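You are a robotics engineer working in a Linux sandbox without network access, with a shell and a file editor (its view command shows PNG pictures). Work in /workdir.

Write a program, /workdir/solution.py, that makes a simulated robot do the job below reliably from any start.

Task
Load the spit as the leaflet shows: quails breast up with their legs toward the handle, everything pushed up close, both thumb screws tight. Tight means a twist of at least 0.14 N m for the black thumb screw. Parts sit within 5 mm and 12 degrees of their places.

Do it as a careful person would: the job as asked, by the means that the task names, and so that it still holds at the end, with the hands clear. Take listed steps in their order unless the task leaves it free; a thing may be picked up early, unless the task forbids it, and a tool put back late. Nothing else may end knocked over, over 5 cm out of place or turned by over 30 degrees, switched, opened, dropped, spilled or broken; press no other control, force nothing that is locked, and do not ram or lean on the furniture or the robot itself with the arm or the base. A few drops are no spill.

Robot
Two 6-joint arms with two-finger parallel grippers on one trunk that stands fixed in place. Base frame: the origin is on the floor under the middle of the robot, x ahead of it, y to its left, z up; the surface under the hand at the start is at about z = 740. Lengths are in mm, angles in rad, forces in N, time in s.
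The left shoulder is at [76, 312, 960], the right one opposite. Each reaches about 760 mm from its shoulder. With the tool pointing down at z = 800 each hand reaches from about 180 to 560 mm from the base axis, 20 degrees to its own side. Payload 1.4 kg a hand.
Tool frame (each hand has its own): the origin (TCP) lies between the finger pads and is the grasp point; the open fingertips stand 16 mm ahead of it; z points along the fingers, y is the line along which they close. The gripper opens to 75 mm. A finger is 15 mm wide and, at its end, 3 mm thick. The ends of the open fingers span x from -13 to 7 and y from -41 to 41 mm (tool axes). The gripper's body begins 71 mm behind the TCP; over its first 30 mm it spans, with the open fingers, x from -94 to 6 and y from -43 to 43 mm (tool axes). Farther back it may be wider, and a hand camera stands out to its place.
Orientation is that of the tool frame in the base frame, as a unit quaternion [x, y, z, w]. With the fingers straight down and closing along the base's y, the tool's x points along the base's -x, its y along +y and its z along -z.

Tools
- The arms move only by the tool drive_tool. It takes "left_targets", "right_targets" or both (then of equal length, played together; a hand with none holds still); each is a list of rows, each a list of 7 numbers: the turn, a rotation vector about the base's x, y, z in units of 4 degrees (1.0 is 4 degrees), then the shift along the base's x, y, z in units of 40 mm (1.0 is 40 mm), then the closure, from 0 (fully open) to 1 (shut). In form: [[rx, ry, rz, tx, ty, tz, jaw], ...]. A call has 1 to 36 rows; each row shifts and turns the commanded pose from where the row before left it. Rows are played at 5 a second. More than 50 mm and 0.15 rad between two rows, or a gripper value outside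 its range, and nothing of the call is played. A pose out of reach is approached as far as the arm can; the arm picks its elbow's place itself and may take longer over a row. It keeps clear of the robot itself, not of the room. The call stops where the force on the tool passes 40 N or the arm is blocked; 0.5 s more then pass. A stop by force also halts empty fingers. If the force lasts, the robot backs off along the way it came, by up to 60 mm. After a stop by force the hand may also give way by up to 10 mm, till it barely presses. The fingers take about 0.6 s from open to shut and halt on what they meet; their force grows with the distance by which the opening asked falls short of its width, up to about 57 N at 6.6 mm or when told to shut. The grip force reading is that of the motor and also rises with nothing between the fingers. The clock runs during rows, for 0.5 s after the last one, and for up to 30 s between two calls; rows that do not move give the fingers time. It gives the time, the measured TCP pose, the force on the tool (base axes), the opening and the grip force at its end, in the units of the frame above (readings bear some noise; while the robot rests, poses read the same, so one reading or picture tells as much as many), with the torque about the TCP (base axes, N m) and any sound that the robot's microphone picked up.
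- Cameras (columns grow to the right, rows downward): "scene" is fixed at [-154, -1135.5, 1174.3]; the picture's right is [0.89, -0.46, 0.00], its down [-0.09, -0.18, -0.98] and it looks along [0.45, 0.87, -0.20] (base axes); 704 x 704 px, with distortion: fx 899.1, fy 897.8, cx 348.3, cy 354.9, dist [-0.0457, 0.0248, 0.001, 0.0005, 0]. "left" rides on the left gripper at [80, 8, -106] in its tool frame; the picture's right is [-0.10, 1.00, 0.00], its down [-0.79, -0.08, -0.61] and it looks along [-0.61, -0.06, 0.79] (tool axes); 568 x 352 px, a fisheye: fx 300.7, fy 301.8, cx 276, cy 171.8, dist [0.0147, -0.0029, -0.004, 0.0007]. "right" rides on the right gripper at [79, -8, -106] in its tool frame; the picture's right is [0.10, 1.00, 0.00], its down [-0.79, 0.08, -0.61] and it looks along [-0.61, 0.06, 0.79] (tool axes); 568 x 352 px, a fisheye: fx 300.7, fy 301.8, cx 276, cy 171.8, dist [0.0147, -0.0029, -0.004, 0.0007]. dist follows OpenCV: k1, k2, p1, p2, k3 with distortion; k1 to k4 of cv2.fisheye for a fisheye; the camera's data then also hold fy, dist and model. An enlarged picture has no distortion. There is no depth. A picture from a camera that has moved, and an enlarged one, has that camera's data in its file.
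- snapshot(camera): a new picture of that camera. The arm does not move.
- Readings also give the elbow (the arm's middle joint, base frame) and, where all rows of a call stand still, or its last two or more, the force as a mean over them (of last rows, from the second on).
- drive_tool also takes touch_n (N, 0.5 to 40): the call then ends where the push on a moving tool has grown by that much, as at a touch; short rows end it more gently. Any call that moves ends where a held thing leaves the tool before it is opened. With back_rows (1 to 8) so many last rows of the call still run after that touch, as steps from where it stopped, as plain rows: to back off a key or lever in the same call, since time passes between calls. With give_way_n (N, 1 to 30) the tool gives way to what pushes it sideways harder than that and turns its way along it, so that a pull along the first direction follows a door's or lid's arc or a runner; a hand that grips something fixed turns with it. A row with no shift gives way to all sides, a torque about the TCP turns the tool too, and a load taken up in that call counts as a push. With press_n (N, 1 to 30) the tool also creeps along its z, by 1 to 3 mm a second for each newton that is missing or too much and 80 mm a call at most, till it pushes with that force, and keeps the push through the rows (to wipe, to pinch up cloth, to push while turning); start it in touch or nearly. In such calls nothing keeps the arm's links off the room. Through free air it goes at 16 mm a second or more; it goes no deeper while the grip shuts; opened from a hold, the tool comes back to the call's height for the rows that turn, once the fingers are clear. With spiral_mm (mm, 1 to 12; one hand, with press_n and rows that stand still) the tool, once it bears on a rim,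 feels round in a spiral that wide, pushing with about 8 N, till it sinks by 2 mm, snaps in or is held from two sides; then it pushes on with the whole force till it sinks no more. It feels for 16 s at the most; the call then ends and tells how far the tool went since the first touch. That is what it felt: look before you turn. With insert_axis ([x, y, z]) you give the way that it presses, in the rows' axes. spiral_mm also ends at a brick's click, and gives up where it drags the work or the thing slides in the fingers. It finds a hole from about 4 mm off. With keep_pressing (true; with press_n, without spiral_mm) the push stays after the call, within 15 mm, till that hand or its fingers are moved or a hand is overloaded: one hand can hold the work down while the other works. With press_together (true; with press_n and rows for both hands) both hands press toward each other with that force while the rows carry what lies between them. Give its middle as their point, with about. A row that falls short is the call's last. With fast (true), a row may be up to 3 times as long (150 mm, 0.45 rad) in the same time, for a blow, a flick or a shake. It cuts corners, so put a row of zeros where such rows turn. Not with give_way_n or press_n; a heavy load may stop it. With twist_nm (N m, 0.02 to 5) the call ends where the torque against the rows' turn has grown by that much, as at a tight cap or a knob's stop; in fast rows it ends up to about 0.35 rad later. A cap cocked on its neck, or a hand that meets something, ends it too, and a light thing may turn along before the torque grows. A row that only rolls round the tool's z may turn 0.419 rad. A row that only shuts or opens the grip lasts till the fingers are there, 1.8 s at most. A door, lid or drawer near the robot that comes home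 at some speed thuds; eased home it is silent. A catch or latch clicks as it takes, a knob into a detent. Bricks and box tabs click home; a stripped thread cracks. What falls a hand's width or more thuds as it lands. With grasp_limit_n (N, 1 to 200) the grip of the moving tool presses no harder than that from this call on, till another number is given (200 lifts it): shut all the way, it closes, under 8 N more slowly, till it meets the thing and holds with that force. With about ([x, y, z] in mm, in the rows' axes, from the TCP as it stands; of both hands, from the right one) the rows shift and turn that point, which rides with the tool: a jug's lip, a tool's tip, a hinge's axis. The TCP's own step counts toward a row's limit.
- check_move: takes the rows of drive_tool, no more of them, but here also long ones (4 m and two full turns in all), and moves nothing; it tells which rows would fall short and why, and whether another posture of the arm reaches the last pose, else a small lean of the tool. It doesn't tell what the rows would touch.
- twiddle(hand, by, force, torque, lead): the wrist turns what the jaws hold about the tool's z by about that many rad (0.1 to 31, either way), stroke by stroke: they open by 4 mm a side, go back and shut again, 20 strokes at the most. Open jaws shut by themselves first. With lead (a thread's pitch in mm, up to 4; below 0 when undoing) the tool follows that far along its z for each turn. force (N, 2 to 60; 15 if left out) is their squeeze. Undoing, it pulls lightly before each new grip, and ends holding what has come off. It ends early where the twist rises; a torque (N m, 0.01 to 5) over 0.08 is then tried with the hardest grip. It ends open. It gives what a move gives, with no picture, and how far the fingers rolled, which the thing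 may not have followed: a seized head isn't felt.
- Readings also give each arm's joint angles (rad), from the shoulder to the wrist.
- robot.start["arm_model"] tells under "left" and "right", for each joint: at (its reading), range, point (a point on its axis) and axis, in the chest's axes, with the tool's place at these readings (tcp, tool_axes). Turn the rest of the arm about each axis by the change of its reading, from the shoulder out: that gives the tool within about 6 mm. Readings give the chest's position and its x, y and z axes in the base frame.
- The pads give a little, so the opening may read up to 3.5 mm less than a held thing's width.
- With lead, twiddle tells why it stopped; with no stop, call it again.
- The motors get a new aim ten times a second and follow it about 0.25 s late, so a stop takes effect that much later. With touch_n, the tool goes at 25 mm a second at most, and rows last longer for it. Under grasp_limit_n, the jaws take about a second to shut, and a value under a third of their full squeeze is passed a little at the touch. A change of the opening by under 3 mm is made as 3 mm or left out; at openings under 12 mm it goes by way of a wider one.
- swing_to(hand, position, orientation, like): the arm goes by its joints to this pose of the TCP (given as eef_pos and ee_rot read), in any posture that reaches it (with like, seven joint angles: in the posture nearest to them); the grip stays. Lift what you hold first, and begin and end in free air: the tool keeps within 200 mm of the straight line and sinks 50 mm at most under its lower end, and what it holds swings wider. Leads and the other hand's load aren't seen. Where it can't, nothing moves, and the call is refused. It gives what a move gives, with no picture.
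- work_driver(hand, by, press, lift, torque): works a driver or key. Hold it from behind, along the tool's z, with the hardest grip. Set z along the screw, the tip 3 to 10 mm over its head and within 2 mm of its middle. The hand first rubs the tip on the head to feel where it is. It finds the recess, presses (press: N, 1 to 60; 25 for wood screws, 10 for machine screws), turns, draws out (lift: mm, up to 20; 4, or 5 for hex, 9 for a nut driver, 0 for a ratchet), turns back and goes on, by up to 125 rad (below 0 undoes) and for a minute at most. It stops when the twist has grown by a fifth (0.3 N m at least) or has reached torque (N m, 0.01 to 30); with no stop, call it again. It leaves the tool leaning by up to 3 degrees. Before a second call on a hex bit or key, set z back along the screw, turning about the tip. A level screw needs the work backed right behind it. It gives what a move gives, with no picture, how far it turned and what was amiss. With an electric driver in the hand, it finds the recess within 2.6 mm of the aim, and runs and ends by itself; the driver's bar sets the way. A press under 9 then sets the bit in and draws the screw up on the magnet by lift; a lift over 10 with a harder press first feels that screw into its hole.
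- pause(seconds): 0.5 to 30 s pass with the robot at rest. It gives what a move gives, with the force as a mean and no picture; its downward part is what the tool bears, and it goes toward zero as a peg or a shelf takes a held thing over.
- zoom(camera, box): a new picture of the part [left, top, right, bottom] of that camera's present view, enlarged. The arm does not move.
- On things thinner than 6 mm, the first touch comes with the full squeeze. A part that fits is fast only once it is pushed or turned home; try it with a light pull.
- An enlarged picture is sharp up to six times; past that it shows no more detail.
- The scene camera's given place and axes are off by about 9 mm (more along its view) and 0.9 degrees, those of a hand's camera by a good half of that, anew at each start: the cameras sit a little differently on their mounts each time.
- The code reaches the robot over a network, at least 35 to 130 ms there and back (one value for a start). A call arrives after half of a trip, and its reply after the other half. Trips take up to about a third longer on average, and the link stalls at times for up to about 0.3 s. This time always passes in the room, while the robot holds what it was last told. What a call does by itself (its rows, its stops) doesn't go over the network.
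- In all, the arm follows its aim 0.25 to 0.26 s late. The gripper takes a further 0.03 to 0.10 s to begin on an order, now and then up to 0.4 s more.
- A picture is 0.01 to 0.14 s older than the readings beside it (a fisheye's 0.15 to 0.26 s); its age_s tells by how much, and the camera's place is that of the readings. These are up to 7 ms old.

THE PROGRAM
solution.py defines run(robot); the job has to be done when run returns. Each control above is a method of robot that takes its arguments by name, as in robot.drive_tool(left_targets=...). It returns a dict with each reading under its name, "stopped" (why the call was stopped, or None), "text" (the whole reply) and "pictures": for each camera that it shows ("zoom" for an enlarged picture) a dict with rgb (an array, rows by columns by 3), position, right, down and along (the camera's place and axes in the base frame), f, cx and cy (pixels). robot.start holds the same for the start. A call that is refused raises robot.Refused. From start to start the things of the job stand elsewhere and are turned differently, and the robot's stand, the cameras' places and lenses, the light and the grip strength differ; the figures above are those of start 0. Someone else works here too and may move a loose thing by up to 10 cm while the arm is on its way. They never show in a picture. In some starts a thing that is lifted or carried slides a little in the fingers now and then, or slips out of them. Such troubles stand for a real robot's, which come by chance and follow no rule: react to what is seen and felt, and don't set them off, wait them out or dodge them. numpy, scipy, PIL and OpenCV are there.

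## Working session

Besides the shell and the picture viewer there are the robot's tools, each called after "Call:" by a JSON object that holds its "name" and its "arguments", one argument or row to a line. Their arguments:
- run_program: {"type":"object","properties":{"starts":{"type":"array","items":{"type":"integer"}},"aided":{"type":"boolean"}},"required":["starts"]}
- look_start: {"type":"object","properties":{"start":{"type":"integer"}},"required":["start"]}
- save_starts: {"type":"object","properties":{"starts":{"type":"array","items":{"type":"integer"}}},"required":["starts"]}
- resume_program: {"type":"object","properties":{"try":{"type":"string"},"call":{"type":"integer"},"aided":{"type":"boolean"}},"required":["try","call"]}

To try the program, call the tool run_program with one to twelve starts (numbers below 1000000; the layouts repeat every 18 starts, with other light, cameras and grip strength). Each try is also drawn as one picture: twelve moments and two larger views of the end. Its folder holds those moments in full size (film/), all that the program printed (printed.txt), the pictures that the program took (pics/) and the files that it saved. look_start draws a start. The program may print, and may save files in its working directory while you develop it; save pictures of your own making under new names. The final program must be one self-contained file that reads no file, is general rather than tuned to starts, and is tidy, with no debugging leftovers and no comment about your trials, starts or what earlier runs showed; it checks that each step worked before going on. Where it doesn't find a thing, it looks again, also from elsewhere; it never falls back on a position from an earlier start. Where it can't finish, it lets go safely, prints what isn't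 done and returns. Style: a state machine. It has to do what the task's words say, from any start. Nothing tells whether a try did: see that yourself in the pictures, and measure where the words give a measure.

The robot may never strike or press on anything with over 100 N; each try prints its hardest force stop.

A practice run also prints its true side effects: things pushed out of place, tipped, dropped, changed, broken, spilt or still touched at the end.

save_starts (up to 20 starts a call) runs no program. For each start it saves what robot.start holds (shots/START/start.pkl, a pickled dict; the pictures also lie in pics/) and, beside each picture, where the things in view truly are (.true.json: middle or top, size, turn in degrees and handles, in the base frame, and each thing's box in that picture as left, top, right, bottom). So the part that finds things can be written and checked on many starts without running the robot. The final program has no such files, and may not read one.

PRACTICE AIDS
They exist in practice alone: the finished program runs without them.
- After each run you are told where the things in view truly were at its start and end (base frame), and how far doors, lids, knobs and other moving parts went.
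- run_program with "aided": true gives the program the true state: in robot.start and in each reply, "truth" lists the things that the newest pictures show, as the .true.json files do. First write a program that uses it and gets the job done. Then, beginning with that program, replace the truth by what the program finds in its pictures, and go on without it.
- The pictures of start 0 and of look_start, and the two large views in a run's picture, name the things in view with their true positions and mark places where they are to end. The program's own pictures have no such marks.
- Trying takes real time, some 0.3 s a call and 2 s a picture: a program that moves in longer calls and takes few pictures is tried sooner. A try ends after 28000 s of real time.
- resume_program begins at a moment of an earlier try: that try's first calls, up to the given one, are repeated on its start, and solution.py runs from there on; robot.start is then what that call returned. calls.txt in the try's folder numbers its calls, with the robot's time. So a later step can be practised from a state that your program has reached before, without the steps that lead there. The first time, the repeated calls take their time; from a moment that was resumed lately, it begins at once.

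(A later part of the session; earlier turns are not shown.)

```bash
cd /workdir && cat src/k_rod.py src/l_screws.py
```

```text
# ---------------------------------------------------------------------------
# Working along the rod (s: mm from the collar)
# ---------------------------------------------------------------------------
Step = collections.namedtuple("Step", "name seat flip entry")
Step.__doc__ = """entry: how far before its seat a part meets the tines or the quail before it."""
LEAFLET_STEPS = [Step("bearing", 12, UNTURNED, 0), Step("end fork", 35, UNTURNED, 0), Step("quail", 93, UNTURNED, 35),
                 Step("double fork", 147, UNTURNED, 20), Step("quail", 201, UNTURNED, 35),
                 Step("double fork", 255, UNTURNED, 20), Step("quail", 309, UNTURNED, 35),
                 Step("end fork", 367, HALF_TURN, 20), Step("handle", 430, UNTURNED, 0)]
QUAIL_REAR_WALLS, QUAIL_SAG, TIPPED = 29.0, 1.5, 0.2


def poor_view(arm, tool):
    """How badly a hand at a pose in a quail's frame sees how the quail lies across the rod."""
    look = -unit((tool @ arm.mount)[:3, 3])[0]
    return 4 * max(look - 0.63, 0) + 2 * max(-look - 0.25, 0)


class Loader(Finder):
    """Threading parts onto the rod and pushing them home."""

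    def __init__(self, robot):
        super().__init__(robot)
        self.loaded = []

    @property
    def along(self):
        return self.rod.T[:3, 0]

    def slot(self, s, aside=0.0, height=0.0):
        return self.rod.T @ pose(None, (s, aside, height))

    def on_rod(self, T):
        return inverse(self.rod.T) @ T

    def station(self, T):
        return self.on_rod(T)[0, 3]

    def roll(self, T):
        return np.arcsin(self.on_rod(T)[2, 1])

    def across_sight(self, eye):
        return unit(np.cross(eye - self.rod.place, self.along))

    def rod_error(self, view, s, covers):
        """How far across the line of sight a view shows the rod from its known place."""
        stations = np.arange(max(s - 130, 2), min(s + 130, self.length - POINT_LENGTH), 1.5)
        across, shifts = self.across_sight(view.eye), np.arange(-22, 23) * 0.25
        eye, scores, lines = apply(inverse(self.rod.T), view.eye), -0.004 * shifts ** 2, 0
        for corner in square(0, 4, 4):
            points = apply(self.rod.T, stations[:, None] * EX + corner)
            keep = view.shows(view.project(points), 4) & ((eye * corner).max() > 20)
            for thing in covers:
                keep[keep] = ~thing.hides(points[keep], view.eye, 1.5)
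            if keep.sum() >= 7:
                pixels = view.project(points[keep, None] + shifts[:, None] * across)
                normals = unit(view.project(points[keep] + self.along) - view.project(points[keep]))[:, ::-1] * [1, -1]
                slopes = sample(view.slopes(max(0.9, 0.3 * view.scale(points[keep].mean(0)))), pixels)
                strength = norm(np.einsum("nskc,nk->nsc", slopes.reshape(*pixels.shape, 3), normals))
                crest = strength / np.maximum(cv2.dilate(strength, np.ones((1, 7), np.uint8)), 1e-6)
                scores += (crest ** 2 * strength ** 2 / (strength ** 2 + FAINT_EDGE ** 2)).mean(0)
                lines += 1
        return across * shifts[scores.argmax()] * (lines > 1 and scores.max() > 0.45 * lines)

    def fit_on_rod(self, name, T, views, reach):
        """The pose of a part on the rod, up to reach mm along it from T, and the share of its edges that were found."""
        soft, seen = name == "quail", self.on_rod(T)
        flip = max((a @ b for a in (UNTURNED, HALF_TURN) for b in QUARTER_ROLLS), key=lambda T: np.trace(T.T @ seen))
        rolls = self.roll(T) + np.array([0, -0.2, 0.2] + [-0.4, 0.4] * (len(views) > 1)) if soft else [0.0]
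        guesses = [self.slot(seen[0, 3], -15 * roll, -QUAIL_SAG * soft) @ pose(turn(yaw * EZ) @ turn(roll * EX)) @
                   (UNTURNED if soft else flip) for roll in rolls for yaw in (0, -0.07, 0.07)]
        shifts = grid([reach, 9, 3], 1.4) if soft else grid([reach, 0, 0], 1.0)
        return locate(name, guesses, shifts @ self.rod.T[:3, :3].T, views,
                      (0.15, 0.025, 0.1, 5, 5, 4.5) if soft else (0.1, 0.02, 0.07, 4, 0.5, 0.5))

    def against_rod(self, arm, T, view):
        """The held part's pose T, corrected by how far the view shows the rod from its known place."""
        return shifted(T, -self.rod_error(view, self.station(T), self.loaded + [Thing("", arm.held.shape, T)]))

    def sight(self, arm):
        """Measures where the held quail is on the rod, and takes that into the grasp if it is seen well."""
        view = self.view_of_hold(arm)
        T, found = self.fit_on_rod("quail", arm.held_pose, [view], 22)
        if found > 0.42:
            T, inward = self.against_rod(arm, T, view), np.cross(self.along, self.across_sight(view.eye))
            arm.grasp = inverse(shifted(T, inward * (-0.8 * QUAIL_SAG - self.on_rod(T)[2, 3]) / inward[2])) @ arm.tool

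    def seat(self, step):
        """Where the next part comes to a stop, going by the part before it or, for the handle, by the rod's point."""
        if step.name == "handle":
            return step.seat + self.length - ROD_LENGTH
        return step.seat + (self.station(self.loaded[-1].T) - LEAFLET_STEPS[len(self.loaded) - 1].seat if self.loaded else 0)

    def anchor(self, arm):
        """Takes into the grasp that the rod runs through the middle of the held part."""
        T = arm.held_pose
        arm.grasp = inverse(pose(T[:3, :3], self.slot(self.station(T))[:3, 3])) @ arm.tool

    def stops(self, step):
        """Where a part waits before the point, and where it is safely on the rod."""
        lead = -apply(step.flip, kind_of(step.name).shape.corners)[:, 0].min()
        return self.length + lead + 22, max(self.length - 32, step.seat)

    def can_pass(self, arm, tool, width, name, margin=0.09):
        """Whether a hand at work on the rod reaches a pose, can draw back from it, and clears what lies on the table."""
        ignored = [thing for thing in self.world.things if thing.low[2] > TABLE + 40 or thing is arm.held or
                   (name == "handle" and thing.name in PARTS)]
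        return all(arm.reach(backed(tool, back), margin) is not None for back in (0, 25)) and \
            self.world.gap(hand_at(tool, width + 8), ignored, 5.0) > 2.5

    def rod_mounts(self, step):
        kind, mounts = kind_of(step.name), []
        waiting, safe = self.stops(step)
        for arm, option in itertools.product(self.arms, kind.mounts):
            if all(self.can_pass(arm, self.slot(s) @ option.T, option.width, step.name, 0.1)
                   for s in np.linspace(waiting, safe - 8, 4)):
                cost = option.cost + 4 * abs(option.T[0, 2]) * (step.name == "quail")  # Held aslant, a quail pivots.
                mounts += [Mount(arm, option._replace(T=inverse(flip) @ option.T, cost=cost), flip)
                           for flip in (step.flip @ alike for alike in kind.alike)]
        return mounts

    def off_rod(self, T):
        return norm(self.on_rod(T)[1:3, 3])

    def work_in(self, arm, step, flip, s):
        """With the rod's point in the held part: rolls it, a little more each time, until the square section goes in."""
        rolls = (0, 0.14, -0.14, 0.3, -0.3, 0.55, 0.78, -0.78, -0.55)
        for roll in rolls[:{"quail": 1, "end fork": 5, "double fork": 5}.get(step.name)]:
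            grasp = inverse(flip) @ pose(turn(roll * EX)) @ flip @ arm.grasp
            start = self.slot(s, *self.on_rod(arm.held_pose)[1:3, 3] * 0.7) @ flip @ grasp
            if self.can_pass(arm, start, arm.width, step.name, 0.04):
                arm.glide(start, 8)
                if arm.slide(start, -self.along, 17, 9, 9) > 13:
                    arm.grasp = grasp
                    return True
        return False

    def thread(self, arm, step, flip):
        """Brings the held part over the rod's point."""
        waiting, safe = self.stops(step)
        mouth = self.length + kind_of(step.name).half
        self.go(arm, self.slot(waiting) @ flip @ arm.grasp)
        for lift in (0, 1.5, -1.5):
            arm.glide_toward(self.slot(mouth + 9) @ flip @ arm.grasp, 12)
            view = self.check_hold(arm)
            arm.grasp = inverse(self.against_rod(arm, arm.held_pose, view)) @ arm.tool
            start = self.slot(mouth + 5, 0, lift) @ flip @ arm.grasp
            arm.glide_toward(start, 5)
            arm.settle(start, 1.3, 4, [self.along])
            got = arm.slide(start, -self.along, 32, 4, 11)
            if got > 14 and self.off_rod(arm.held_pose) < 7 and (got > 28 or self.work_in(arm, step, flip, mouth - 12)):
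                arm.slide(self.slot(mouth - 27) @ flip @ arm.grasp, -self.along, mouth - 27 - safe, 9, 25)
                if self.station(arm.held_pose) < safe + 8 and self.off_rod(arm.held_pose) < 8:
                    return
            arm.slide(arm.tool, self.along, mouth + 5 - self.station(arm.held_pose), 6, 25)
        if step.name == "handle":  # Its outside does not tell how its square socket lies: the other way, then.
            arm.grasp = pose(turn(np.pi / 4 * EX)) @ arm.grasp
        raise Trouble("the %s does not go onto the rod" % step.name)

    def farthest(self, arm, option, width, name, s, goal):
        """How far toward the goal an arm can take a grip, given in the rod's frame."""
        while s > goal and self.can_pass(arm, self.slot(max(s - 4, goal)) @ option, width, name):
            s -= 4
        return max(s, goal)

    def best_reach(self, thing, options, s, goal, back=0.0):
        """The arm and the grip that get a part farthest toward the goal, and how far that is.

        The grip must also do for drawing the part back by so many mm."""
        skip, ranked = [self.rod, thing] + self.loaded, []
        for arm, option in itertools.product(self.arms, options):
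            cost = grip_cost(self.world, arm, self.slot(s), option, skip)
            if np.isfinite(cost) and (not back or self.can_pass(arm, self.slot(s + back) @ option.T, option.width, thing.name)):
                end = self.farthest(arm, option.T, option.width, thing.name, s, goal)
                if self.world.gap(hand_at(self.slot(end) @ option.T, option.width + 8), skip, 3.0) > 2:
                    cost += 0.04 * (end - goal) + (end > goal) + poor_view(arm, option.T) * (thing.name == "quail")
                    ranked.append((cost + 3 * (end > max(s - 8, goal)), len(ranked), arm, option, end))
        if not ranked or min(ranked)[4] > max(s - 8, goal):
            raise Trouble("no hand reaches the %s on the rod" % thing.name)
        return min(ranked)[2:]

    def regrip(self, thing, step, flip, back=0.0):
        """Takes hold of a part that is on the rod; returns the arm."""
        seen, s, soft = thing.T, self.station(thing.T), step.name == "quail"
        arm, option, _ = self.best_reach(thing, kind_of(step.name).mounts, s, min(s, step.seat - 6), back)
        option = option._replace(T=inverse(flip) @ option.T, spare=18 if soft or s > step.seat + 22 else 9)
        thing.put(self.slot(s, *self.on_rod(seen)[1:3, 3] * soft) @ flip)
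        self.take(arm, thing, option, look=False)
        if soft:
            arm.grasp = inverse(seen) @ arm.tool
            self.sight(arm)
        else:
            arm.grasp = option.T
        return arm

    def upright(self, arm, flip):
        """The held part's turn in the rod's frame, set straight; a quail that has tipped keeps its roll."""
        roll = self.roll(arm.held_pose)
        return pose(turn(roll * EX)) if arm.held.name == "quail" and abs(roll) > TIPPED else flip

    def carry(self, arm, step, flip):
        """Takes the held part along the rod; tells whether this hand can go on to its seat."""
        soft, s = step.name == "quail", self.station(arm.held_pose)
        if not soft:
            self.anchor(arm)
        elif abs(self.roll(arm.held_pose)) > TIPPED:
            return False
        end = self.farthest(arm, flip @ arm.grasp, arm.width, step.name, s, step.seat - 6)
        stop = max(end, self.seat(step) + (step.entry + 8 if step.entry else -6 if step.name == "handle" else 16))
        if s > stop + 3:
            arm.slide(self.slot(s, 0, -QUAIL_SAG * soft) @ flip @ arm.grasp, -self.along, s - stop, 6, free=s - step.seat)
        if soft and s > stop + 30 and poor_view(arm, arm.grasp) > 0.4:
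            return False
        return end <= step.seat + (-2 if soft else 6) and self.station(arm.held_pose) < stop + 10

    def draw_back(self, arm, step, flip):
        """Draws the held part clear of the part before it."""
        if step.name != "quail":
            self.anchor(arm)
        arm.slide(arm.tool, self.along, self.seat(step) + step.entry + 12 - self.station(arm.held_pose), 5, 12)

    def tines_aside(self, distance):
        """How far to the side the last part loaded points, at a distance behind its middle."""
        T = self.on_rod(self.loaded[-1].T)
        return T[1, 3] * (self.loaded[-1].name == "quail") + distance * T[1, 0] / T[0, 0]

    def spike(self, arm, step, offsets):
        """Pushes the held quail onto the tines and up to its seat, feeling for them at some offsets to the side."""
        first = self.seat(step) + step.entry + 6
        if self.station(arm.held_pose) > first - 16:
            for offset in offsets:
                aim = self.slot(first, self.tines_aside(44) + offset, -QUAIL_SAG)
                arm.glide(aim @ arm.grasp, 6)
                self.sight(arm)
                arm.settle(aim @ arm.grasp, 0.9, 4, [self.along, EZ])
                if arm.slide(aim @ arm.grasp, -self.along, 22, 3, 11) > 18:
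                    arm.grasp = pose(None, 0.5 * offset * EY) @ arm.grasp
                    break
            else:
                return False
        s = self.station(arm.held_pose)
        arm.slide(self.slot(s, 0, -QUAIL_SAG) @ arm.grasp, -self.along, s - step.seat + 8, 4, 12)
        return True

    def stab(self, arm, step, flip, offsets):
        """Pushes the held fork's tines into the quail before it, as far as the finger between them allows."""
        first = self.seat(step) + step.entry + 6
        for offset in offsets:
            pointing = pose(turn(-np.clip((self.tines_aside(QUAIL_REAR_WALLS) + offset) / 42, -0.12, 0.12) * EZ - 0.015 * EY))
            aim = self.slot(first) @ pointing @ flip
            self.anchor(arm)
            arm.glide(aim @ arm.grasp, 6)
            self.anchor(arm)
            arm.settle(aim @ arm.grasp, 0.9, 4, self.rod.T[:3, :3].T)
            self.anchor(arm)
            if arm.slide(aim @ arm.grasp, -self.along, step.entry - 1, 3, 10) > step.entry - 6:
                return True
        return False

    def leave_on_rod(self, arm, flip, seated):
        """Lets go of a part on the rod. A quail tips unless it is first set down on the rod's middle."""
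        soft = arm.held.name == "quail"
        if soft:
            arm.glide_toward(shifted(arm.tool, -2.5 * EZ), 3, load=np.r_[np.zeros(5), -1.0])
            if not seated:
                self.sight(arm)
            s, _, height = self.on_rod(arm.held_pose)[:3, 3]
            goal = self.slot(s, -0.8 * arm.tool[:3, 2] @ self.rod.T[:3, 1], height) @ self.upright(arm, flip) @ arm.grasp
            if norm(difference(goal, arm.tool)[3:]) > 3:
                arm.glide_toward(goal, 4)
            arm.settle(goal, 1.2, 3, [self.along])
        self.let_go(arm, 22 if soft else 6 if seated else 10)

    def push_home(self, thing, step, flip, force):
        """Pushes a part along the rod with the tips of the shut fingers until it stops."""
        for _ in range(3):
            s = self.station(thing.T) + 8
            arm, option, end = self.best_reach(thing, fingertips(step.name), s, step.seat - 9)
            start = self.slot(s) @ option.T
            self.use(arm, 0)
            self.go(arm, backed(start, 25))
            arm.glide(start, 8)
            arm.settle(start, 1.5, 3, [self.along])
            got = arm.slide(start, -self.along, s - end, force, 12, free=s - step.seat - 3)
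            thing.put(self.slot(s - got) @ flip)
            arm.withdraw(7 * self.along - 4 * arm.tool[:3, 2])
            arm.withdraw(-25 * arm.tool[:3, 2])
            if got < s - end - 3 or end < step.seat - 4:
                return

    def measure_on_rod(self, things, reach=22):
        """Looks at neighbouring parts on the rod; the last of them may be reach mm from where it is thought to be."""
        ends = [self.station(things[0].T) - kind_of(things[0].name).half,
                self.station(things[-1].T) + kind_of(things[-1].name).half]
        middle, size = self.slot(np.mean(ends))[:3, 3], ends[1] - ends[0] + 45 + 2 * reach
        covers = list(dict.fromkeys(self.loaded + things))
        views = self.close_views(middle, size, 2, covers + [self.rod], wishes=[unit(self.rod.T[:3, 1] - 1.1 * EZ), -EZ])
        for view in views:
            view.T = shifted(view.T, -self.rod_error(view, np.mean(ends), covers))
        for thing in things[::-1]:
            self.world.screen(views, thing.place, view_size(thing) / 2, [thing] + [self.rod] * (thing.name == "quail"))
            T, found = self.fit_on_rod(thing.name, thing.T, views, reach if thing is things[-1] else 14)
            if found > kind_of(thing.name).sure + 0.05 * (thing.name == "quail"):
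                thing.put(T)
            elif thing is things[-1]:
                raise Missing("the %s is not seen on the rod" % thing.name)

    def seek_on_rod(self, thing, step, flip):
        """Looks for a part along the free length of the rod, first where it is thought to be."""
        thought, s = thing.T, self.station(thing.T)
        others = [other for other in np.arange(step.seat + 25, self.length + 25, 65) if abs(other - s) > 12]
        for station in [s] + sorted(others, key=lambda other: abs(other - s)):
            thing.put(self.slot(station) @ flip)
            with contextlib.suppress(Missing):
                return self.measure_on_rod([thing], 36)
        thing.put(thought)
        raise Missing("the %s is not on the rod" % thing.name)

    def sits_level(self, thing):
        T = self.on_rod(thing.T)
        return thing.name != "quail" or (abs(self.roll(thing.T)) < TIPPED and abs(T[1, 3]) < 3.8 and abs(T[1, 0]) < 0.14)


# ---------------------------------------------------------------------------
# The thumb screws
# ---------------------------------------------------------------------------
LEAD_IN, THREAD_TRAVEL, PITCH = 3.5, 4.7, 0.8
AZIMUTHS = np.arange(-16, 16) * np.pi / 16


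class Screwer(Loader):
    """Standing the thumb screws in the end forks' bosses and turning them tight."""

    def screw_mounts(self, world, fork):
        kind, mounts = kind_of("screw"), []
        for arm, option in itertools.product(self.arms, kind.mounts):
            if self.best_azimuth(world, arm, fork, option)[0] < 4:
                mounts += [Mount(arm, option._replace(T=inverse(flip) @ option.T), flip) for flip in kind.alike]
        return mounts

    def best_azimuth(self, world, arm, fork, option):
        """The cost of standing a screw in the fork's boss from the best side, and that side."""
        knob, skip = apply(fork.T, (0, 0, BOSS_TOP + SCREW_REACH)), (fork, arm.held)
        low, high = ([grip_cost(world, arm, standing(knob + lift * EZ, azimuth), option, skip) for azimuth in AZIMUTHS]
                     for lift in (-LEAD_IN, 16))
        costs = np.maximum(low, np.maximum(np.roll(high, 2), np.roll(high, -2)))
        return costs.min(), AZIMUTHS[costs.argmin()]

    def find_boss(self, fork, arm, views, screws, spread):
        """The top of an end fork's boss, from views taken by the hand that held its screw at the poses in screws."""
        for view, T in zip(self.world.screen(views, fork.place, 40, [fork, arm.held]), screws):
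            view.screens.append(Thing("screw", SCREW, T))
        T, found = locate(fork.name, [fork.T], grid([4, 2, 2], 1.0) @ fork.T[:3, :3].T, views, spread)
        if found < 0.3:
            raise Trouble("the end fork's boss is not seen")
        return apply(T, BOSS_TOP * EZ)

    def hover(self, arm, fork, flip):
        """Looks at the boss from three sides; returns the tool's pose that has the held screw's tip on its top."""
        cost, azimuth = self.best_azimuth(self.world, arm, fork, Grip(flip @ arm.grasp, arm.width, 0))
        if not np.isfinite(cost):
            raise Trouble("the screw is not held well for the boss")
        top, views, screws = apply(fork.T, BOSS_TOP * EZ), [], []
        for swing in (0.4, -0.4, 0.0):
            self.go(arm, standing(top + (SCREW_REACH + 16) * EZ, azimuth + swing) @ flip @ arm.grasp)
            views.append(arm.zoom(top, 80))
            screws.append(arm.held_pose)
        top = self.find_boss(fork, arm, views, screws, (0.05, 0.01, 0.05, 3, 2, 2))
        self.check_hold(arm, SCREW_REACH * EX)
        return standing(top + SCREW_REACH * EZ, azimuth) @ flip @ arm.grasp

    def insert(self, arm, fork, flip):
        """Feels for the hole with the held screw; tells whether the screw stands in it.

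        The hand's camera tells well how far to the side the hole lies, so the tip seeks along the line of sight."""
        aim = self.hover(arm, fork, flip)
        tip, top = apply(inverse(arm.grasp), SCREW_REACH * EX), apply(aim @ inverse(arm.grasp), SCREW_REACH * EX)
        away = unit((top - (aim @ arm.mount)[:3, 3]) * [1, 1, 0])
        across, rims, sides = np.cross(EZ, away), [top[2]], [0.0]

        def depth():
            return np.percentile(rims, 60) - apply(arm.tool, tip)[2]

        for ahead in (0, -1.3, 1.3, 0, -2.6, 2.6, -0.7, 0.7):
            start = shifted(aim, (np.percentile(rims, 60) - top[2] + 3) * EZ + ahead * away + np.mean(sides[-3:]) * across)
            arm.glide(start, 5)
            arm.settle(start, 0.6, 5, [EZ])
            arm.slide(start, -EZ, LEAD_IN + 5, 1.5, 3)
            if 1.2 < depth() < LEAD_IN:
                arm.slide(arm.tool, -EZ, LEAD_IN + 2.5 - depth(), 3.0, 3)
            view = self.check_hold(arm, SCREW_REACH * EX)
            seen = apply(arm.held_pose, SCREW_REACH * EX)
            miss = self.find_boss(fork, arm, [view], [arm.held_pose], (0.04, 0.01, 0.03, 2, 1.5, 2)) - seen
            sunk = miss @ np.cross(across, unit(view.eye - seen))
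            if depth() > 2.2 and depth() + sunk > 4.6 and abs(miss @ across) < 1.8:
                return True
            rims.append(apply(arm.tool, tip)[2])
            sides.append((apply(arm.tool, tip) + miss - top) @ across)
            arm.glide(shifted(arm.tool, (3 + max(depth(), 0)) * EZ), 4)
        return False

    def measure_screw(self, screw, fork):
        """Looks at a screw in its boss and returns how deep its tip is in."""
        views = self.views_of(screw, 3)
        T, found = locate("screw", [screw.T], grid([5, 5, 6], 1.0), views, (0.01, 0.1, 0.1, 3, 3, 3))
        if found < kind_of("screw").sure:
            raise Missing("the screw does not stand in its boss")
        screw.put(T)
        self.world.screen(views, fork.place, 40, [fork])
        T, found = locate(fork.name, [fork.T], grid([4, 2, 2], 1.0) @ fork.T[:3, :3].T, views, (0.08, 0.02, 0.05, 3, 2, 2))
        if found > 0.3:
            fork.put(T)
        return BOSS_TOP - apply(inverse(fork.T) @ screw.T, SCREW_REACH * EX)[2]

    def best_swing(self, screw, fork):
        """The arm, the grip and the azimuths of the longest clear stroke round the knob."""
        strokes = []
        for arm, tilt in itertools.product(self.arms, (0.15, 0.3, 0.5, 0.7, 0.9, 1.1)):
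            option, run = knob_grip(tilt)._replace(spare=12), []
            for azimuth in np.r_[AZIMUTHS[::-1], AZIMUTHS[::-1] - 2 * np.pi]:
                T = standing(screw.place - 2 * EZ, azimuth)
                run = run + [azimuth] if grip_cost(self.world, arm, T, option, (screw, fork)) < 3 else []
                strokes.append((min(len(run), 15) - 4 * tilt, len(strokes), arm, option, run[-15:]))
        _, _, arm, option, run = max(strokes)
        if len(run) < 4:
            raise Trouble("no hand can turn the screw")
        return arm, option, run[0], run[-1]

    def turn_knob(self, screw, fork, undo=False):
        """Turns a screw stroke by stroke until it twice holds against the twist, or undoes it by one stroke.

        The hand keeps a little toward the stand, so that it does not draw the fork away from the quail."""
        arm, option, first, last = self.best_swing(screw, fork)
        first, last = (last, first) if undo else (first, last)
        knob, middle, held_up = screw.place - 1.2 * self.along, (first + last) / 2, 0

        def arc(start, end, step):
            return [arm.reach(standing(knob, start + (end - start) * share) @ option.T, 0.0)
                    for share in eased(abs(end - start) / step)]

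        def azimuth():
            y = arm.tool[:3, 1]
            return middle + (np.arctan2(-y[0], y[1]) - middle + np.pi) % (2 * np.pi) - np.pi

        self.use(arm, option.width + option.spare)
        self.go(arm, backed(standing(knob, first) @ option.T, APPROACH))
        arm.glide(standing(knob, first) @ option.T, 8)
        for _ in range(60):
            if arm.settle(standing(knob, first) @ option.T, 1.0, 4, [EZ]) > 3.5:
                raise self.world.failure(standing(knob, first) @ option.T, "the fingers do not get round the knob")
            arm.set_fingers(0, grasp_limit_n=30)
            if abs(arm.width + 1 - option.width) > 3:
                raise Trouble("the fingers missed the screw's knob")
            arm.follow(arc(first, max(last, first - 0.8), 0.05) if held_up else arc(first, last, 0.1),
                       twist_nm=1.0 if undo else 0.25)
            turned_by = first - azimuth()
            held_up = (held_up + 1 if turned_by < 0.35 else 1) if "torque grew" in (arm.stopped or "") else 0
            knob[2] = max(knob[2] - PITCH * turned_by / (2 * np.pi), screw.place[2] - THREAD_TRAVEL)
            arm.set_fingers(option.width + option.spare)
            if not arm.in_step:
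                arm.regain_aim()
            if held_up == 2 or undo:
                break
            arm.follow(arc(azimuth(), first, 0.125))
        screw.put(pose(screw.T[:3, :3], np.r_[screw.place[:2], knob[2]]))
        arm.withdraw(-35 * arm.tool[:3, 2])
        return held_up == 2
```

```bash
cd /workdir && cat mock.py exp_common.py exp9.py build.sh
```

```text
from layouts import *
import lib,traceback
G=lib.__dict__
G['FRICTION']*=0; G['SAG']*=0; G['BACKLASH']*=0; G['GIVE']*=0
start=pickle.load(open('shots/0/start.pkl','rb'))
class R:
    Refused=type('Refused',(Exception,),{})
    def __init__(s): s.start=start; s.calls=0; s.rows=0; s.pics=0
JOB=[None]; VERB=os.environ.get('V')
def out(*a):
    if VERB: print(*a,flush=True)
def callers(): return [f.name for f in traceback.extract_stack()]
def drive(rows_of,**o):
    for arm,rows in rows_of.items():
        arm.robot.calls+=(len(rows)+35)//36; arm.robot.rows+=len(rows)
        was=arm.motors; arm.motors=arm.aim-arm.strain; arm.stopped=None
        arm.width=max(arm.opening,arm.held.hw if arm.held else 0)
        if arm.opening==0 and not arm.held:
            f=sys._getframe()
            while f:
                if f.f_code.co_name in('take','tighten') and 'use' not in callers():
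                    arm.width=f.f_locals['option'].width-1
                    if 'thing' in f.f_locals: f.f_locals['thing'].hw=arm.width
                f=f.f_back
        if 'twist_nm' in o:
            arm.turns=getattr(arm,'turns',0)+sum(abs(r[2]) for r in rows)*deg(4)
            if arm.turns>37: arm.stopped='twist'; arm.motors=was
G['drive']=drive
def aims(s,path,load=None): return list(path)
Arm.aims_along=aims; Arm.learn_lag=lambda s,b:0; Arm.rest=lambda s:0
def zoom(s,p=None,size=0):
    s.robot.pics+=1; v=View(s.wide_picture,s.tool@s.mount); return v
Arm.zoom=Arm.snapshot=zoom
G['locate']=lambda name,guesses,*a:(guesses[0],.9)
Loader.rod_error=lambda *a:np.zeros(3)
slide=Arm.slide
def slide2(arm,start,d,dist,limit,*a,**k):
    who=sys._getframe(1); j=JOB[0]
    if who.f_code.co_name in('push_home','spike','carry','stab'):
        s=who.f_locals['s'] if who.f_code.co_name=='push_home' else j.station(start@inverse(arm.grasp)); dist=min(dist,s-j.step.seat)
    if who.f_code.co_name=='put_down': dist=7
    if who.f_code.co_name=='drag': dist=6
    if who.f_code.co_name=='insert': dist=2.5+LEAD_IN if who.f_locals['rim'] else 6
    return slide(arm,start,d,dist,limit,*a,**k)
Arm.slide=slide2
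fb=Screwer.find_boss
def fb2(j,fork,arm,views,screws,spread):
    return apply(fork.T,BOSS_TOP*EZ)
Screwer.find_boss=fb2
sp=Loader.spike
def sp2(j,arm,step,o):
    print('   spike',arm.name,'look %.2f'%-unit((arm.grasp@arm.mount)[:3,3])[0],'z',arm.grasp[:3,2]*57.3); return sp(j,arm,step,o)
Loader.spike=sp2
ms=Screwer.measure_screw
def ms2(j,s,f):
    r=ms(j,s,f)
    for a in j.arms: a.turns=0
    return r
Screwer.measure_screw=ms2
route=World.route; STAT=[]
def route2(w,arm,goal,*a):
    t0=time.time(); p=route(w,arm,goal,*a); dt=time.time()-t0
    ends=min(w.arm_gap(arm,arm.q),w.arm_gap(arm,goal)); g=min(w.arm_gap(arm,q) for q in p[::2]+[goal]); STAT.append((dt,len(p)))
    if g<min(ends,6)-2.5 or dt>4 or len(p)>80: print('   route gap %.1f ends %.1f rows %d %.1fs'%(g,ends,len(p),dt),callers()[-6:-2])
    return p
World.route=route2
tr=Job.transfer
def tr2(j,t,m):
    a=t.place[:2].copy(); t0=time.time(); tr(j,t,m); print('   transfer',t.name,a,'->',t.place[:2],sys._getframe(1).f_code.co_name,'%.0fs'%(time.time()-t0),flush=True)
Job.transfer=tr2
dr=Hands.drag
def dr2(j,*a): print('   DRAG'); dr(j,*a)
Hands.drag=dr2
lf=Hands.lift
def lf2(j,arm,t,o):
    c=grip_cost(j.world,arm,t.T,o,(t,))
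    if c>2.8: print('   lift cost %.1f'%c,t.name,arm.name,sys._getframe(1).f_code.co_name)
    lf(j,arm,t,o)
Hands.lift=lf2
bs=Screwer.best_swing
def bs2(j,*a):
    r=bs(j,*a); print('   swing',r[0].name,'tilt %.2f'%(2*r[1].cost),'%.2f'%(r[2]-r[3])); return r
Screwer.best_swing=bs2
def mock(s):
    j0=layout(s); rb=R(); job=JOB[0]=Job(rb); job.world,job.rod,job.length=j0.world,j0.rod,448.
    for a in job.arms: a.in_step=True; a.motors=a.aim=SURVEY_JOINTS[-1].copy(); a.command=forward(a.aim,a.side)
    state='clear'; T0=time.time(); seq=[]; STAT.clear()
    print('== layout',s,job.rod.place,flush=True)
    while state and state not in('recover','give_up'):
        out(state,job.step.name if job.step else 'screw'); seq.append(state)
        try: state=job.enter(state)
        except Exception: traceback.print_exc(limit=-4); break
    print('   end',state,len(job.loaded),len(job.screws),'changes',seq.count('change_hands'),'calls',rb.calls,'rows',rb.rows,'pics',rb.pics,'cpu %.0f'%(time.time()-T0),'routes %d %.0fs'%(len(STAT),sum(x[0] for x in STAT)),flush=True)
    return job
if __name__=='__main__':
    for s in map(int,sys.argv[1:]): mock(s)

import pickle,time,os,sys,glob,traceback
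np.set_printoptions(precision=1,suppress=True,linewidth=220,formatter={'float_kind':lambda x:'%.1f'%x})
def flat(p,yaw): return pose(turn([0,0,yaw]),p)
def show(T): return '%s x%s z%s'%(T[:3,3],np.round(T[:3,0]*57.3,1),np.round(T[:3,2]*57.3,1))
def dif(A,B):
    d=difference(A,B); return 'r%s d%s'%(d[:3]*57.3,d[3:])
def overlay(v,items=()):
    im=v.rgb[...,::-1].copy()
    for shape,T in items:
        for a in edges_in_view(shape,T,v)[1]: cv2.circle(im,tuple(int(x) for x in a*8),8,(0,0,255),-1,cv2.LINE_AA,3)
    return im
def pic(name,v,items=()): cv2.imwrite(name+'.png',overlay(v,items))
def montage(ims,n=3,size=400,name='m.png'):
    m=[cv2.resize(cv2.imread(i) if isinstance(i,str) else i if isinstance(i,np.ndarray) else i.rgb[...,::-1],(size,size)) for i in ims]; m+=[m[0]*0]*(-len(m)%n)
    cv2.imwrite(name,np.vstack([np.hstack(m[i:i+n]) for i in range(0,len(m),n)]))
SPENT=collections.defaultdict(lambda:np.zeros(3)); LOG=[]; ROBOT=[None]
def log(*a):
    r=ROBOT[0]
    with open('log.txt','a') as f: print('%4d'%(r.calls if r else 0),*a,file=f)
class Proxy:
    def __init__(s,r,calls=0): s.r=r; s.calls=calls; s.start=r.start; s.Refused=r.Refused; s.last=s.read=r.start; s.truth=r.start.get('truth',[]); ROBOT[0]=s
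    def __getattr__(s,n):
        f=getattr(s.r,n)
        def g(**k):
            s.calls+=1; t0=time.time(); before=s.last.get('time',0); s.last=f(**k); SPENT[n]+=np.array([1,time.time()-t0,s.last.get('time',before)-before])
            if 'left_width' in s.last: s.read=s.last
            if s.last.get('truth'): s.truth=s.last['truth']
            odd={a:b for a,b in s.last.items() if (a=='stopped' and b) or 'reach' in a or 'sound' in a or 'hear' in a}
            if odd: log('!!',n,str(odd)[:250])
            return s.last
        return g
def save(path,obj):
    class P(pickle.Pickler):
        def persistent_id(s,o):
            if isinstance(o,Proxy): return 'robot'
            if isinstance(o,type) and globals().get(o.__name__) is o: return o.__name__
            if isinstance(o,Shape):
                for k,v in globals().items():
                    if v is o: return k
    with open(path,'wb') as f: P(f,2).dump(obj)
def load_state(path,robot=None):
    class U(pickle.Unpickler):
        def persistent_load(s,p): return robot if p=='robot' else globals()[p]
    return U(open(path,'rb')).load()
def key_of(r): return '%.1f_%d'%(r['time'],round(sum(r['left_joint angles'])*1e3+sum(r['right_joint angles'])*1e3))
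def checkpoint(robot,name,state):
    r=robot.last if 'left_joint angles' in robot.last else robot.pause(seconds=.5)
    save('/workdir/state/%s.pkl'%key_of(r),(robot.calls,state)); log('CHECK',name,'call',robot.calls,'t',r['time'])
def restore(robot):
    p=Proxy(robot)
    if robot.start['time']<1: return p,None
    path='/workdir/state/%s.pkl'%key_of(robot.start)
    if not os.path.exists(path):
        path=min(glob.glob('/workdir/state/*.pkl'),key=lambda f:abs(float(os.path.basename(f).split('_')[0])-robot.start['time'])+.1*abs(int(f[:-4].split('_')[1])-int(key_of(robot.start).split('_')[1]))); print('nearest',path,key_of(robot.start))
    p.calls,state=load_state(path,p); return p,state
TRUE_NAME={'bearing':'bearing','end fork':'end fork','double fork':'double','quail':'raw quail','handle':'handle','screw':'black'}
EEF={0:(248.3,483.6),1:(290.1,418.7),2:(265.7,457.6),3:(290.6,410.6),4:(247.5,479.0),5:(289.2,425.9),6:(303.5,134.8),7:(273.7,456.1),8:(298.5,155.8),9:(308.0,303.0),10:(272.8,440.9),11:(282.5,424.5),12:(270.3,446.4),13:(259.7,461.7),14:(293.0,410.8),15:(295.4,159.8),16:(275.2,447.1),17:(279.7,427.4)}
def which_start(robot): return next((k for k,p in EEF.items() if norm(np.subtract(robot.start['left_eef_pos'][:2],p))<.3),-1)
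def true_of(name,P):
    c=[t for t in ROBOT[0].truth if TRUE_NAME.get(name,name) in t['name']]
    return min(c,key=lambda t:norm(np.array(t['centre'])-P)) if c else None
def true_near(name,P):
    c=[t for t in ROBOT[0].truth if TRUE_NAME.get(name,name) in t['name']] if ROBOT[0] else []
    if not c: return ''
    t=min(c,key=lambda t:norm(np.array(t['centre'])-P)); return 'TRUE %s y%d t%d'%([int(x) for x in t['centre']],t['yaw'],t['tilt'])
def spy():
    G=globals()
    def wrap(owner,name,after):
        f=owner[name] if isinstance(owner,dict) else getattr(owner,name)
        def g(*a,**k):
            t0=time.time(); r=f(*a,**k); after(r,time.time()-t0,*a,**k); return r
        owner.__setitem__(name,g) if isinstance(owner,dict) else setattr(owner,name,g)
    def located(r,dt,name,guesses,shifts,views,spread):
        T,f=r; who=sys._getframe(2).f_code.co_name
        if who not in('fit_at_spot','take_stock') or (len(guesses)<9 and f>.35 and len(views)<4): log(' ',who,name,'%.2f'%f,T[:3,3],'y%.1f'%np.degrees(np.arctan2(T[1,0],T[0,0])),dif(inverse(guesses[len(guesses)//2*(who=='fit_at_spot')])@T,np.eye(4)),true_near(name,T[:3,3]))
        if len(views)>3: return
        thin=[copy.copy(v) for v in views]
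        for v in thin: v.rgb=None; v.blind=np.packbits(v.blind)
        if hasattr(views[0],'call') and (who!='fit_at_spot' or len(guesses)<9): save('f%04d_%s_%s.pkl'%(ROBOT[0].calls,who,name[:2]),dict(name=name,guesses=guesses,shifts=shifts.astype(np.float32),views=thin,spread=spread,T=T,f=f,truth=true_near(name,T[:3,3])))
        if who=='fit_at_spot' and (len(guesses)>9 or f<.4): return
        cv2.imwrite('f%04d_%s.jpg'%(ROBOT[0].calls,who),np.hstack([cv2.resize(overlay(v,[(kind_of(name).shape,T)]),(400,400)) for v in views[:3]]))
    wrap(G,'locate',located)
    wrap(Arm,'_view',lambda v,dt,*a:setattr(v,'call',ROBOT[0].calls))
    wrap(Arm,'slide',lambda r,dt,arm,start,d,dist,limit,*a,**k:log('  slide',arm.name,'%.1f/%.1f'%(r,dist),dif(arm.tool,shifted(start,r*d)),arm.width))
    wrap(Arm,'settle',lambda r,dt,arm,goal,tol=1,*a,**k:log('  settle miss %.1f'%r,dif(arm.tool,goal),sys._getframe(2).f_code.co_name) if r>1.5*tol else 0)
    wrap(Loader,'rod_error',lambda r,dt,*a:log('  rod_error',r))
    wrap(Loader,'sight',lambda r,dt,j,arm:log('  sight',show(j.on_rod(arm.held_pose)),'roll %.0f'%(57.3*j.roll(arm.held_pose))))
    wrap(Loader,'best_reach',lambda r,dt,j,thing,o,s,goal,*a:log('  best_reach',r[0].name,show(r[1].T),'from %.0f to %.0f goal %.0f'%(s,r[2],goal),'%.1fs'%dt))
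    wrap(G,'plan_transfer',lambda r,dt,*a:log('  transfer',r[0].arm.name,'c%.1f'%r[0].cost,show(r[0].grip.T),'to',show(r[1]),'%.1fs'%dt))
    wrap(Hands,'take',lambda r,dt,j,arm,thing,o,**k:log('  took',arm.name,thing.name,arm.width,show(o.T)))
    wrap(G,'best_mount',lambda r,dt,*a:log('  best_mount %.1f'%r[0],a[1].name,a[1].place) if sys._getframe(2).f_code.co_name in('fetch','clear') else 0)
    wrap(Finder,'identify',lambda r,dt,j,spot,names,vs:log('  identify',len(vs),spot[:2],len(names),'%.2f'%r[0],r[1].name,show(r[1].T),true_near(r[1].name,r[1].place)) if r[0]>.4 or len(vs)==3 else 0)
    wrap(Finder,'measure_rod',lambda r,dt,j:log('  rod',show(j.rod.T),j.length))
    wrap(Loader,'measure_on_rod',lambda r,dt,j,ts,*a:[log('  on rod',t.name,show(j.on_rod(t.T)),'roll %.0f'%(57.3*j.roll(t.T)),true_near(t.name,t.place)) for t in ts])
    wrap(Screwer,'measure_screw',lambda r,dt,j,t,f:log('  sunk %.1f'%r,show(t.T),show(f.T),true_near('screw',t.place)))
    wrap(Screwer,'best_swing',lambda r,dt,*a:log('  swing',r[0].name,show(r[1].T),r[2:],'%.1fs'%dt))
    wrap(Screwer,'best_azimuth',lambda r,dt,*a:log('  azimuth',r) if sys._getframe(2).f_code.co_name=='hover' else 0)
    wrap(Screwer,'find_boss',lambda r,dt,j,f,arm,vs,*a:log('  boss',r,'tip',apply(arm.held_pose,SCREW_REACH*EX),'tool',arm.tool[:3,3]))
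    wrap(Hands,'drag',lambda r,dt,j,arm,t,tool,sh:log('  dragged',t.name,arm.name,show(tool),sh,t.place))
    follow=Arm.follow
    def followed(arm,path,*a,**k):
        b=arm.tool; before=arm.motors; follow(arm,path,*a,**k)
        with open('lag.txt','a') as f: print(ROBOT[0].calls,arm.side,int(k.get('load') is not None or bool(a) or bool(arm.stopped)),int(arm.held is not None),len(path),*('%.4f'%x for x in np.r_[before,arm.motors,arm.aim,arm.way,path[-1],arm.q,arm.strain]),sys._getframe(1).f_code.co_name,sys._getframe(2).f_code.co_name,file=f)
        if 'twist_nm' in k: log('  stroke',dif(arm.tool,b),np.array(ROBOT[0].read[arm.name+'_torque'])*100,arm.width,arm.stopped)
    Arm.follow=followed
    let_go=Hands.let_go
    def letting(j,arm,spare):
        t=arm.held; up=t.name=='quail' and j.rod and j.on_spit(arm.held_pose)
        log('  let_go',t.name,show(j.on_rod(arm.held_pose)))
        if up and ROBOT[0].truth: ROBOT[0].snapshot(camera=arm.name); log('    before',true_near(t.name,arm.held_pose[:3,3]),'rod',j.rod.place,j.slot(j.station(arm.held_pose))[:3,3])
        let_go(j,arm,spare)
        if up and ROBOT[0].truth: ROBOT[0].snapshot(camera=arm.name); log('    after',true_near(t.name,t.place))
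    Hands.let_go=letting
    trouble=Trouble.__init__
    def troubled(e,*a):
        trouble(e,*a); log('TROUBLE',type(e).__name__,*a,[f.name for f in traceback.extract_stack()[-9:-1] if f.name not in('g','enter','run')])
    Trouble.__init__=troubled
View.__setstate__=lambda s,d:s.__dict__.update({k:v for k,v in d.items() if k not in('_slopes','maps')})

STOP_AT=None; MAX_TROUBLES=6; SHORT=[]; LIMIT=6300
def shorten():
    global LEAFLET_STEPS
    log('SHORT'); del LEAFLET_STEPS[2:7]
    LEAFLET_STEPS[2]=LEAFLET_STEPS[2]._replace(entry=0)
    def push(self):
        if len(self.loaded)==2: return 'inspect'
        self.push_home(self.part,self.step,self.flip,min(5*self.count("push the part home",6),25)); return 'inspect'
    def inspect(self,old=Job.inspect):
        if len(self.loaded)<2: return old(self)
        self.measure_on_rod(self.loaded[2:]+[self.part]); self.loaded.append(self.part); return 'fetch'
    Job.push,Job.inspect=push,inspect
def run(robot):
    spy(); robot,saved=restore(robot)
    job,state=saved or (Job(robot),'survey')
    if not saved: job.short=any(norm(np.subtract(robot.start['left_eef_pos'],p))<.3 for p in SHORT)
    if job.short: shorten()
    troubles=0; T0=time.time()
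    try:
      while state and state!=STOP_AT:
        t0=time.time(); log('STATE',state,job.step.name if job.step else 'screw')
        state=job.enter(state); troubles+=state=='recover'
        if state not in('find_parts','finish',None): checkpoint(robot,'%s (%.0fs)'%(state,time.time()-t0),(job,state))
        if troubles>MAX_TROUBLES or time.time()-T0>LIMIT: print('cut off'); break
    except Exception: print(traceback.format_exc()[-500:]); log(traceback.format_exc())
    finally: log('SPENT %.0f'%(time.time()-T0),time.process_time(),dict(SPENT)); print('loaded',len(job.loaded),'screws',len(job.screws))
#!/bin/bash
# lib.py = library + development helpers; solution.py = that + an experiment file
cd /workdir; cat src/[a-z]_*.py exp_common.py > lib.py; cat lib.py $1 > solution.py; python3 -m py_compile solution.py
```

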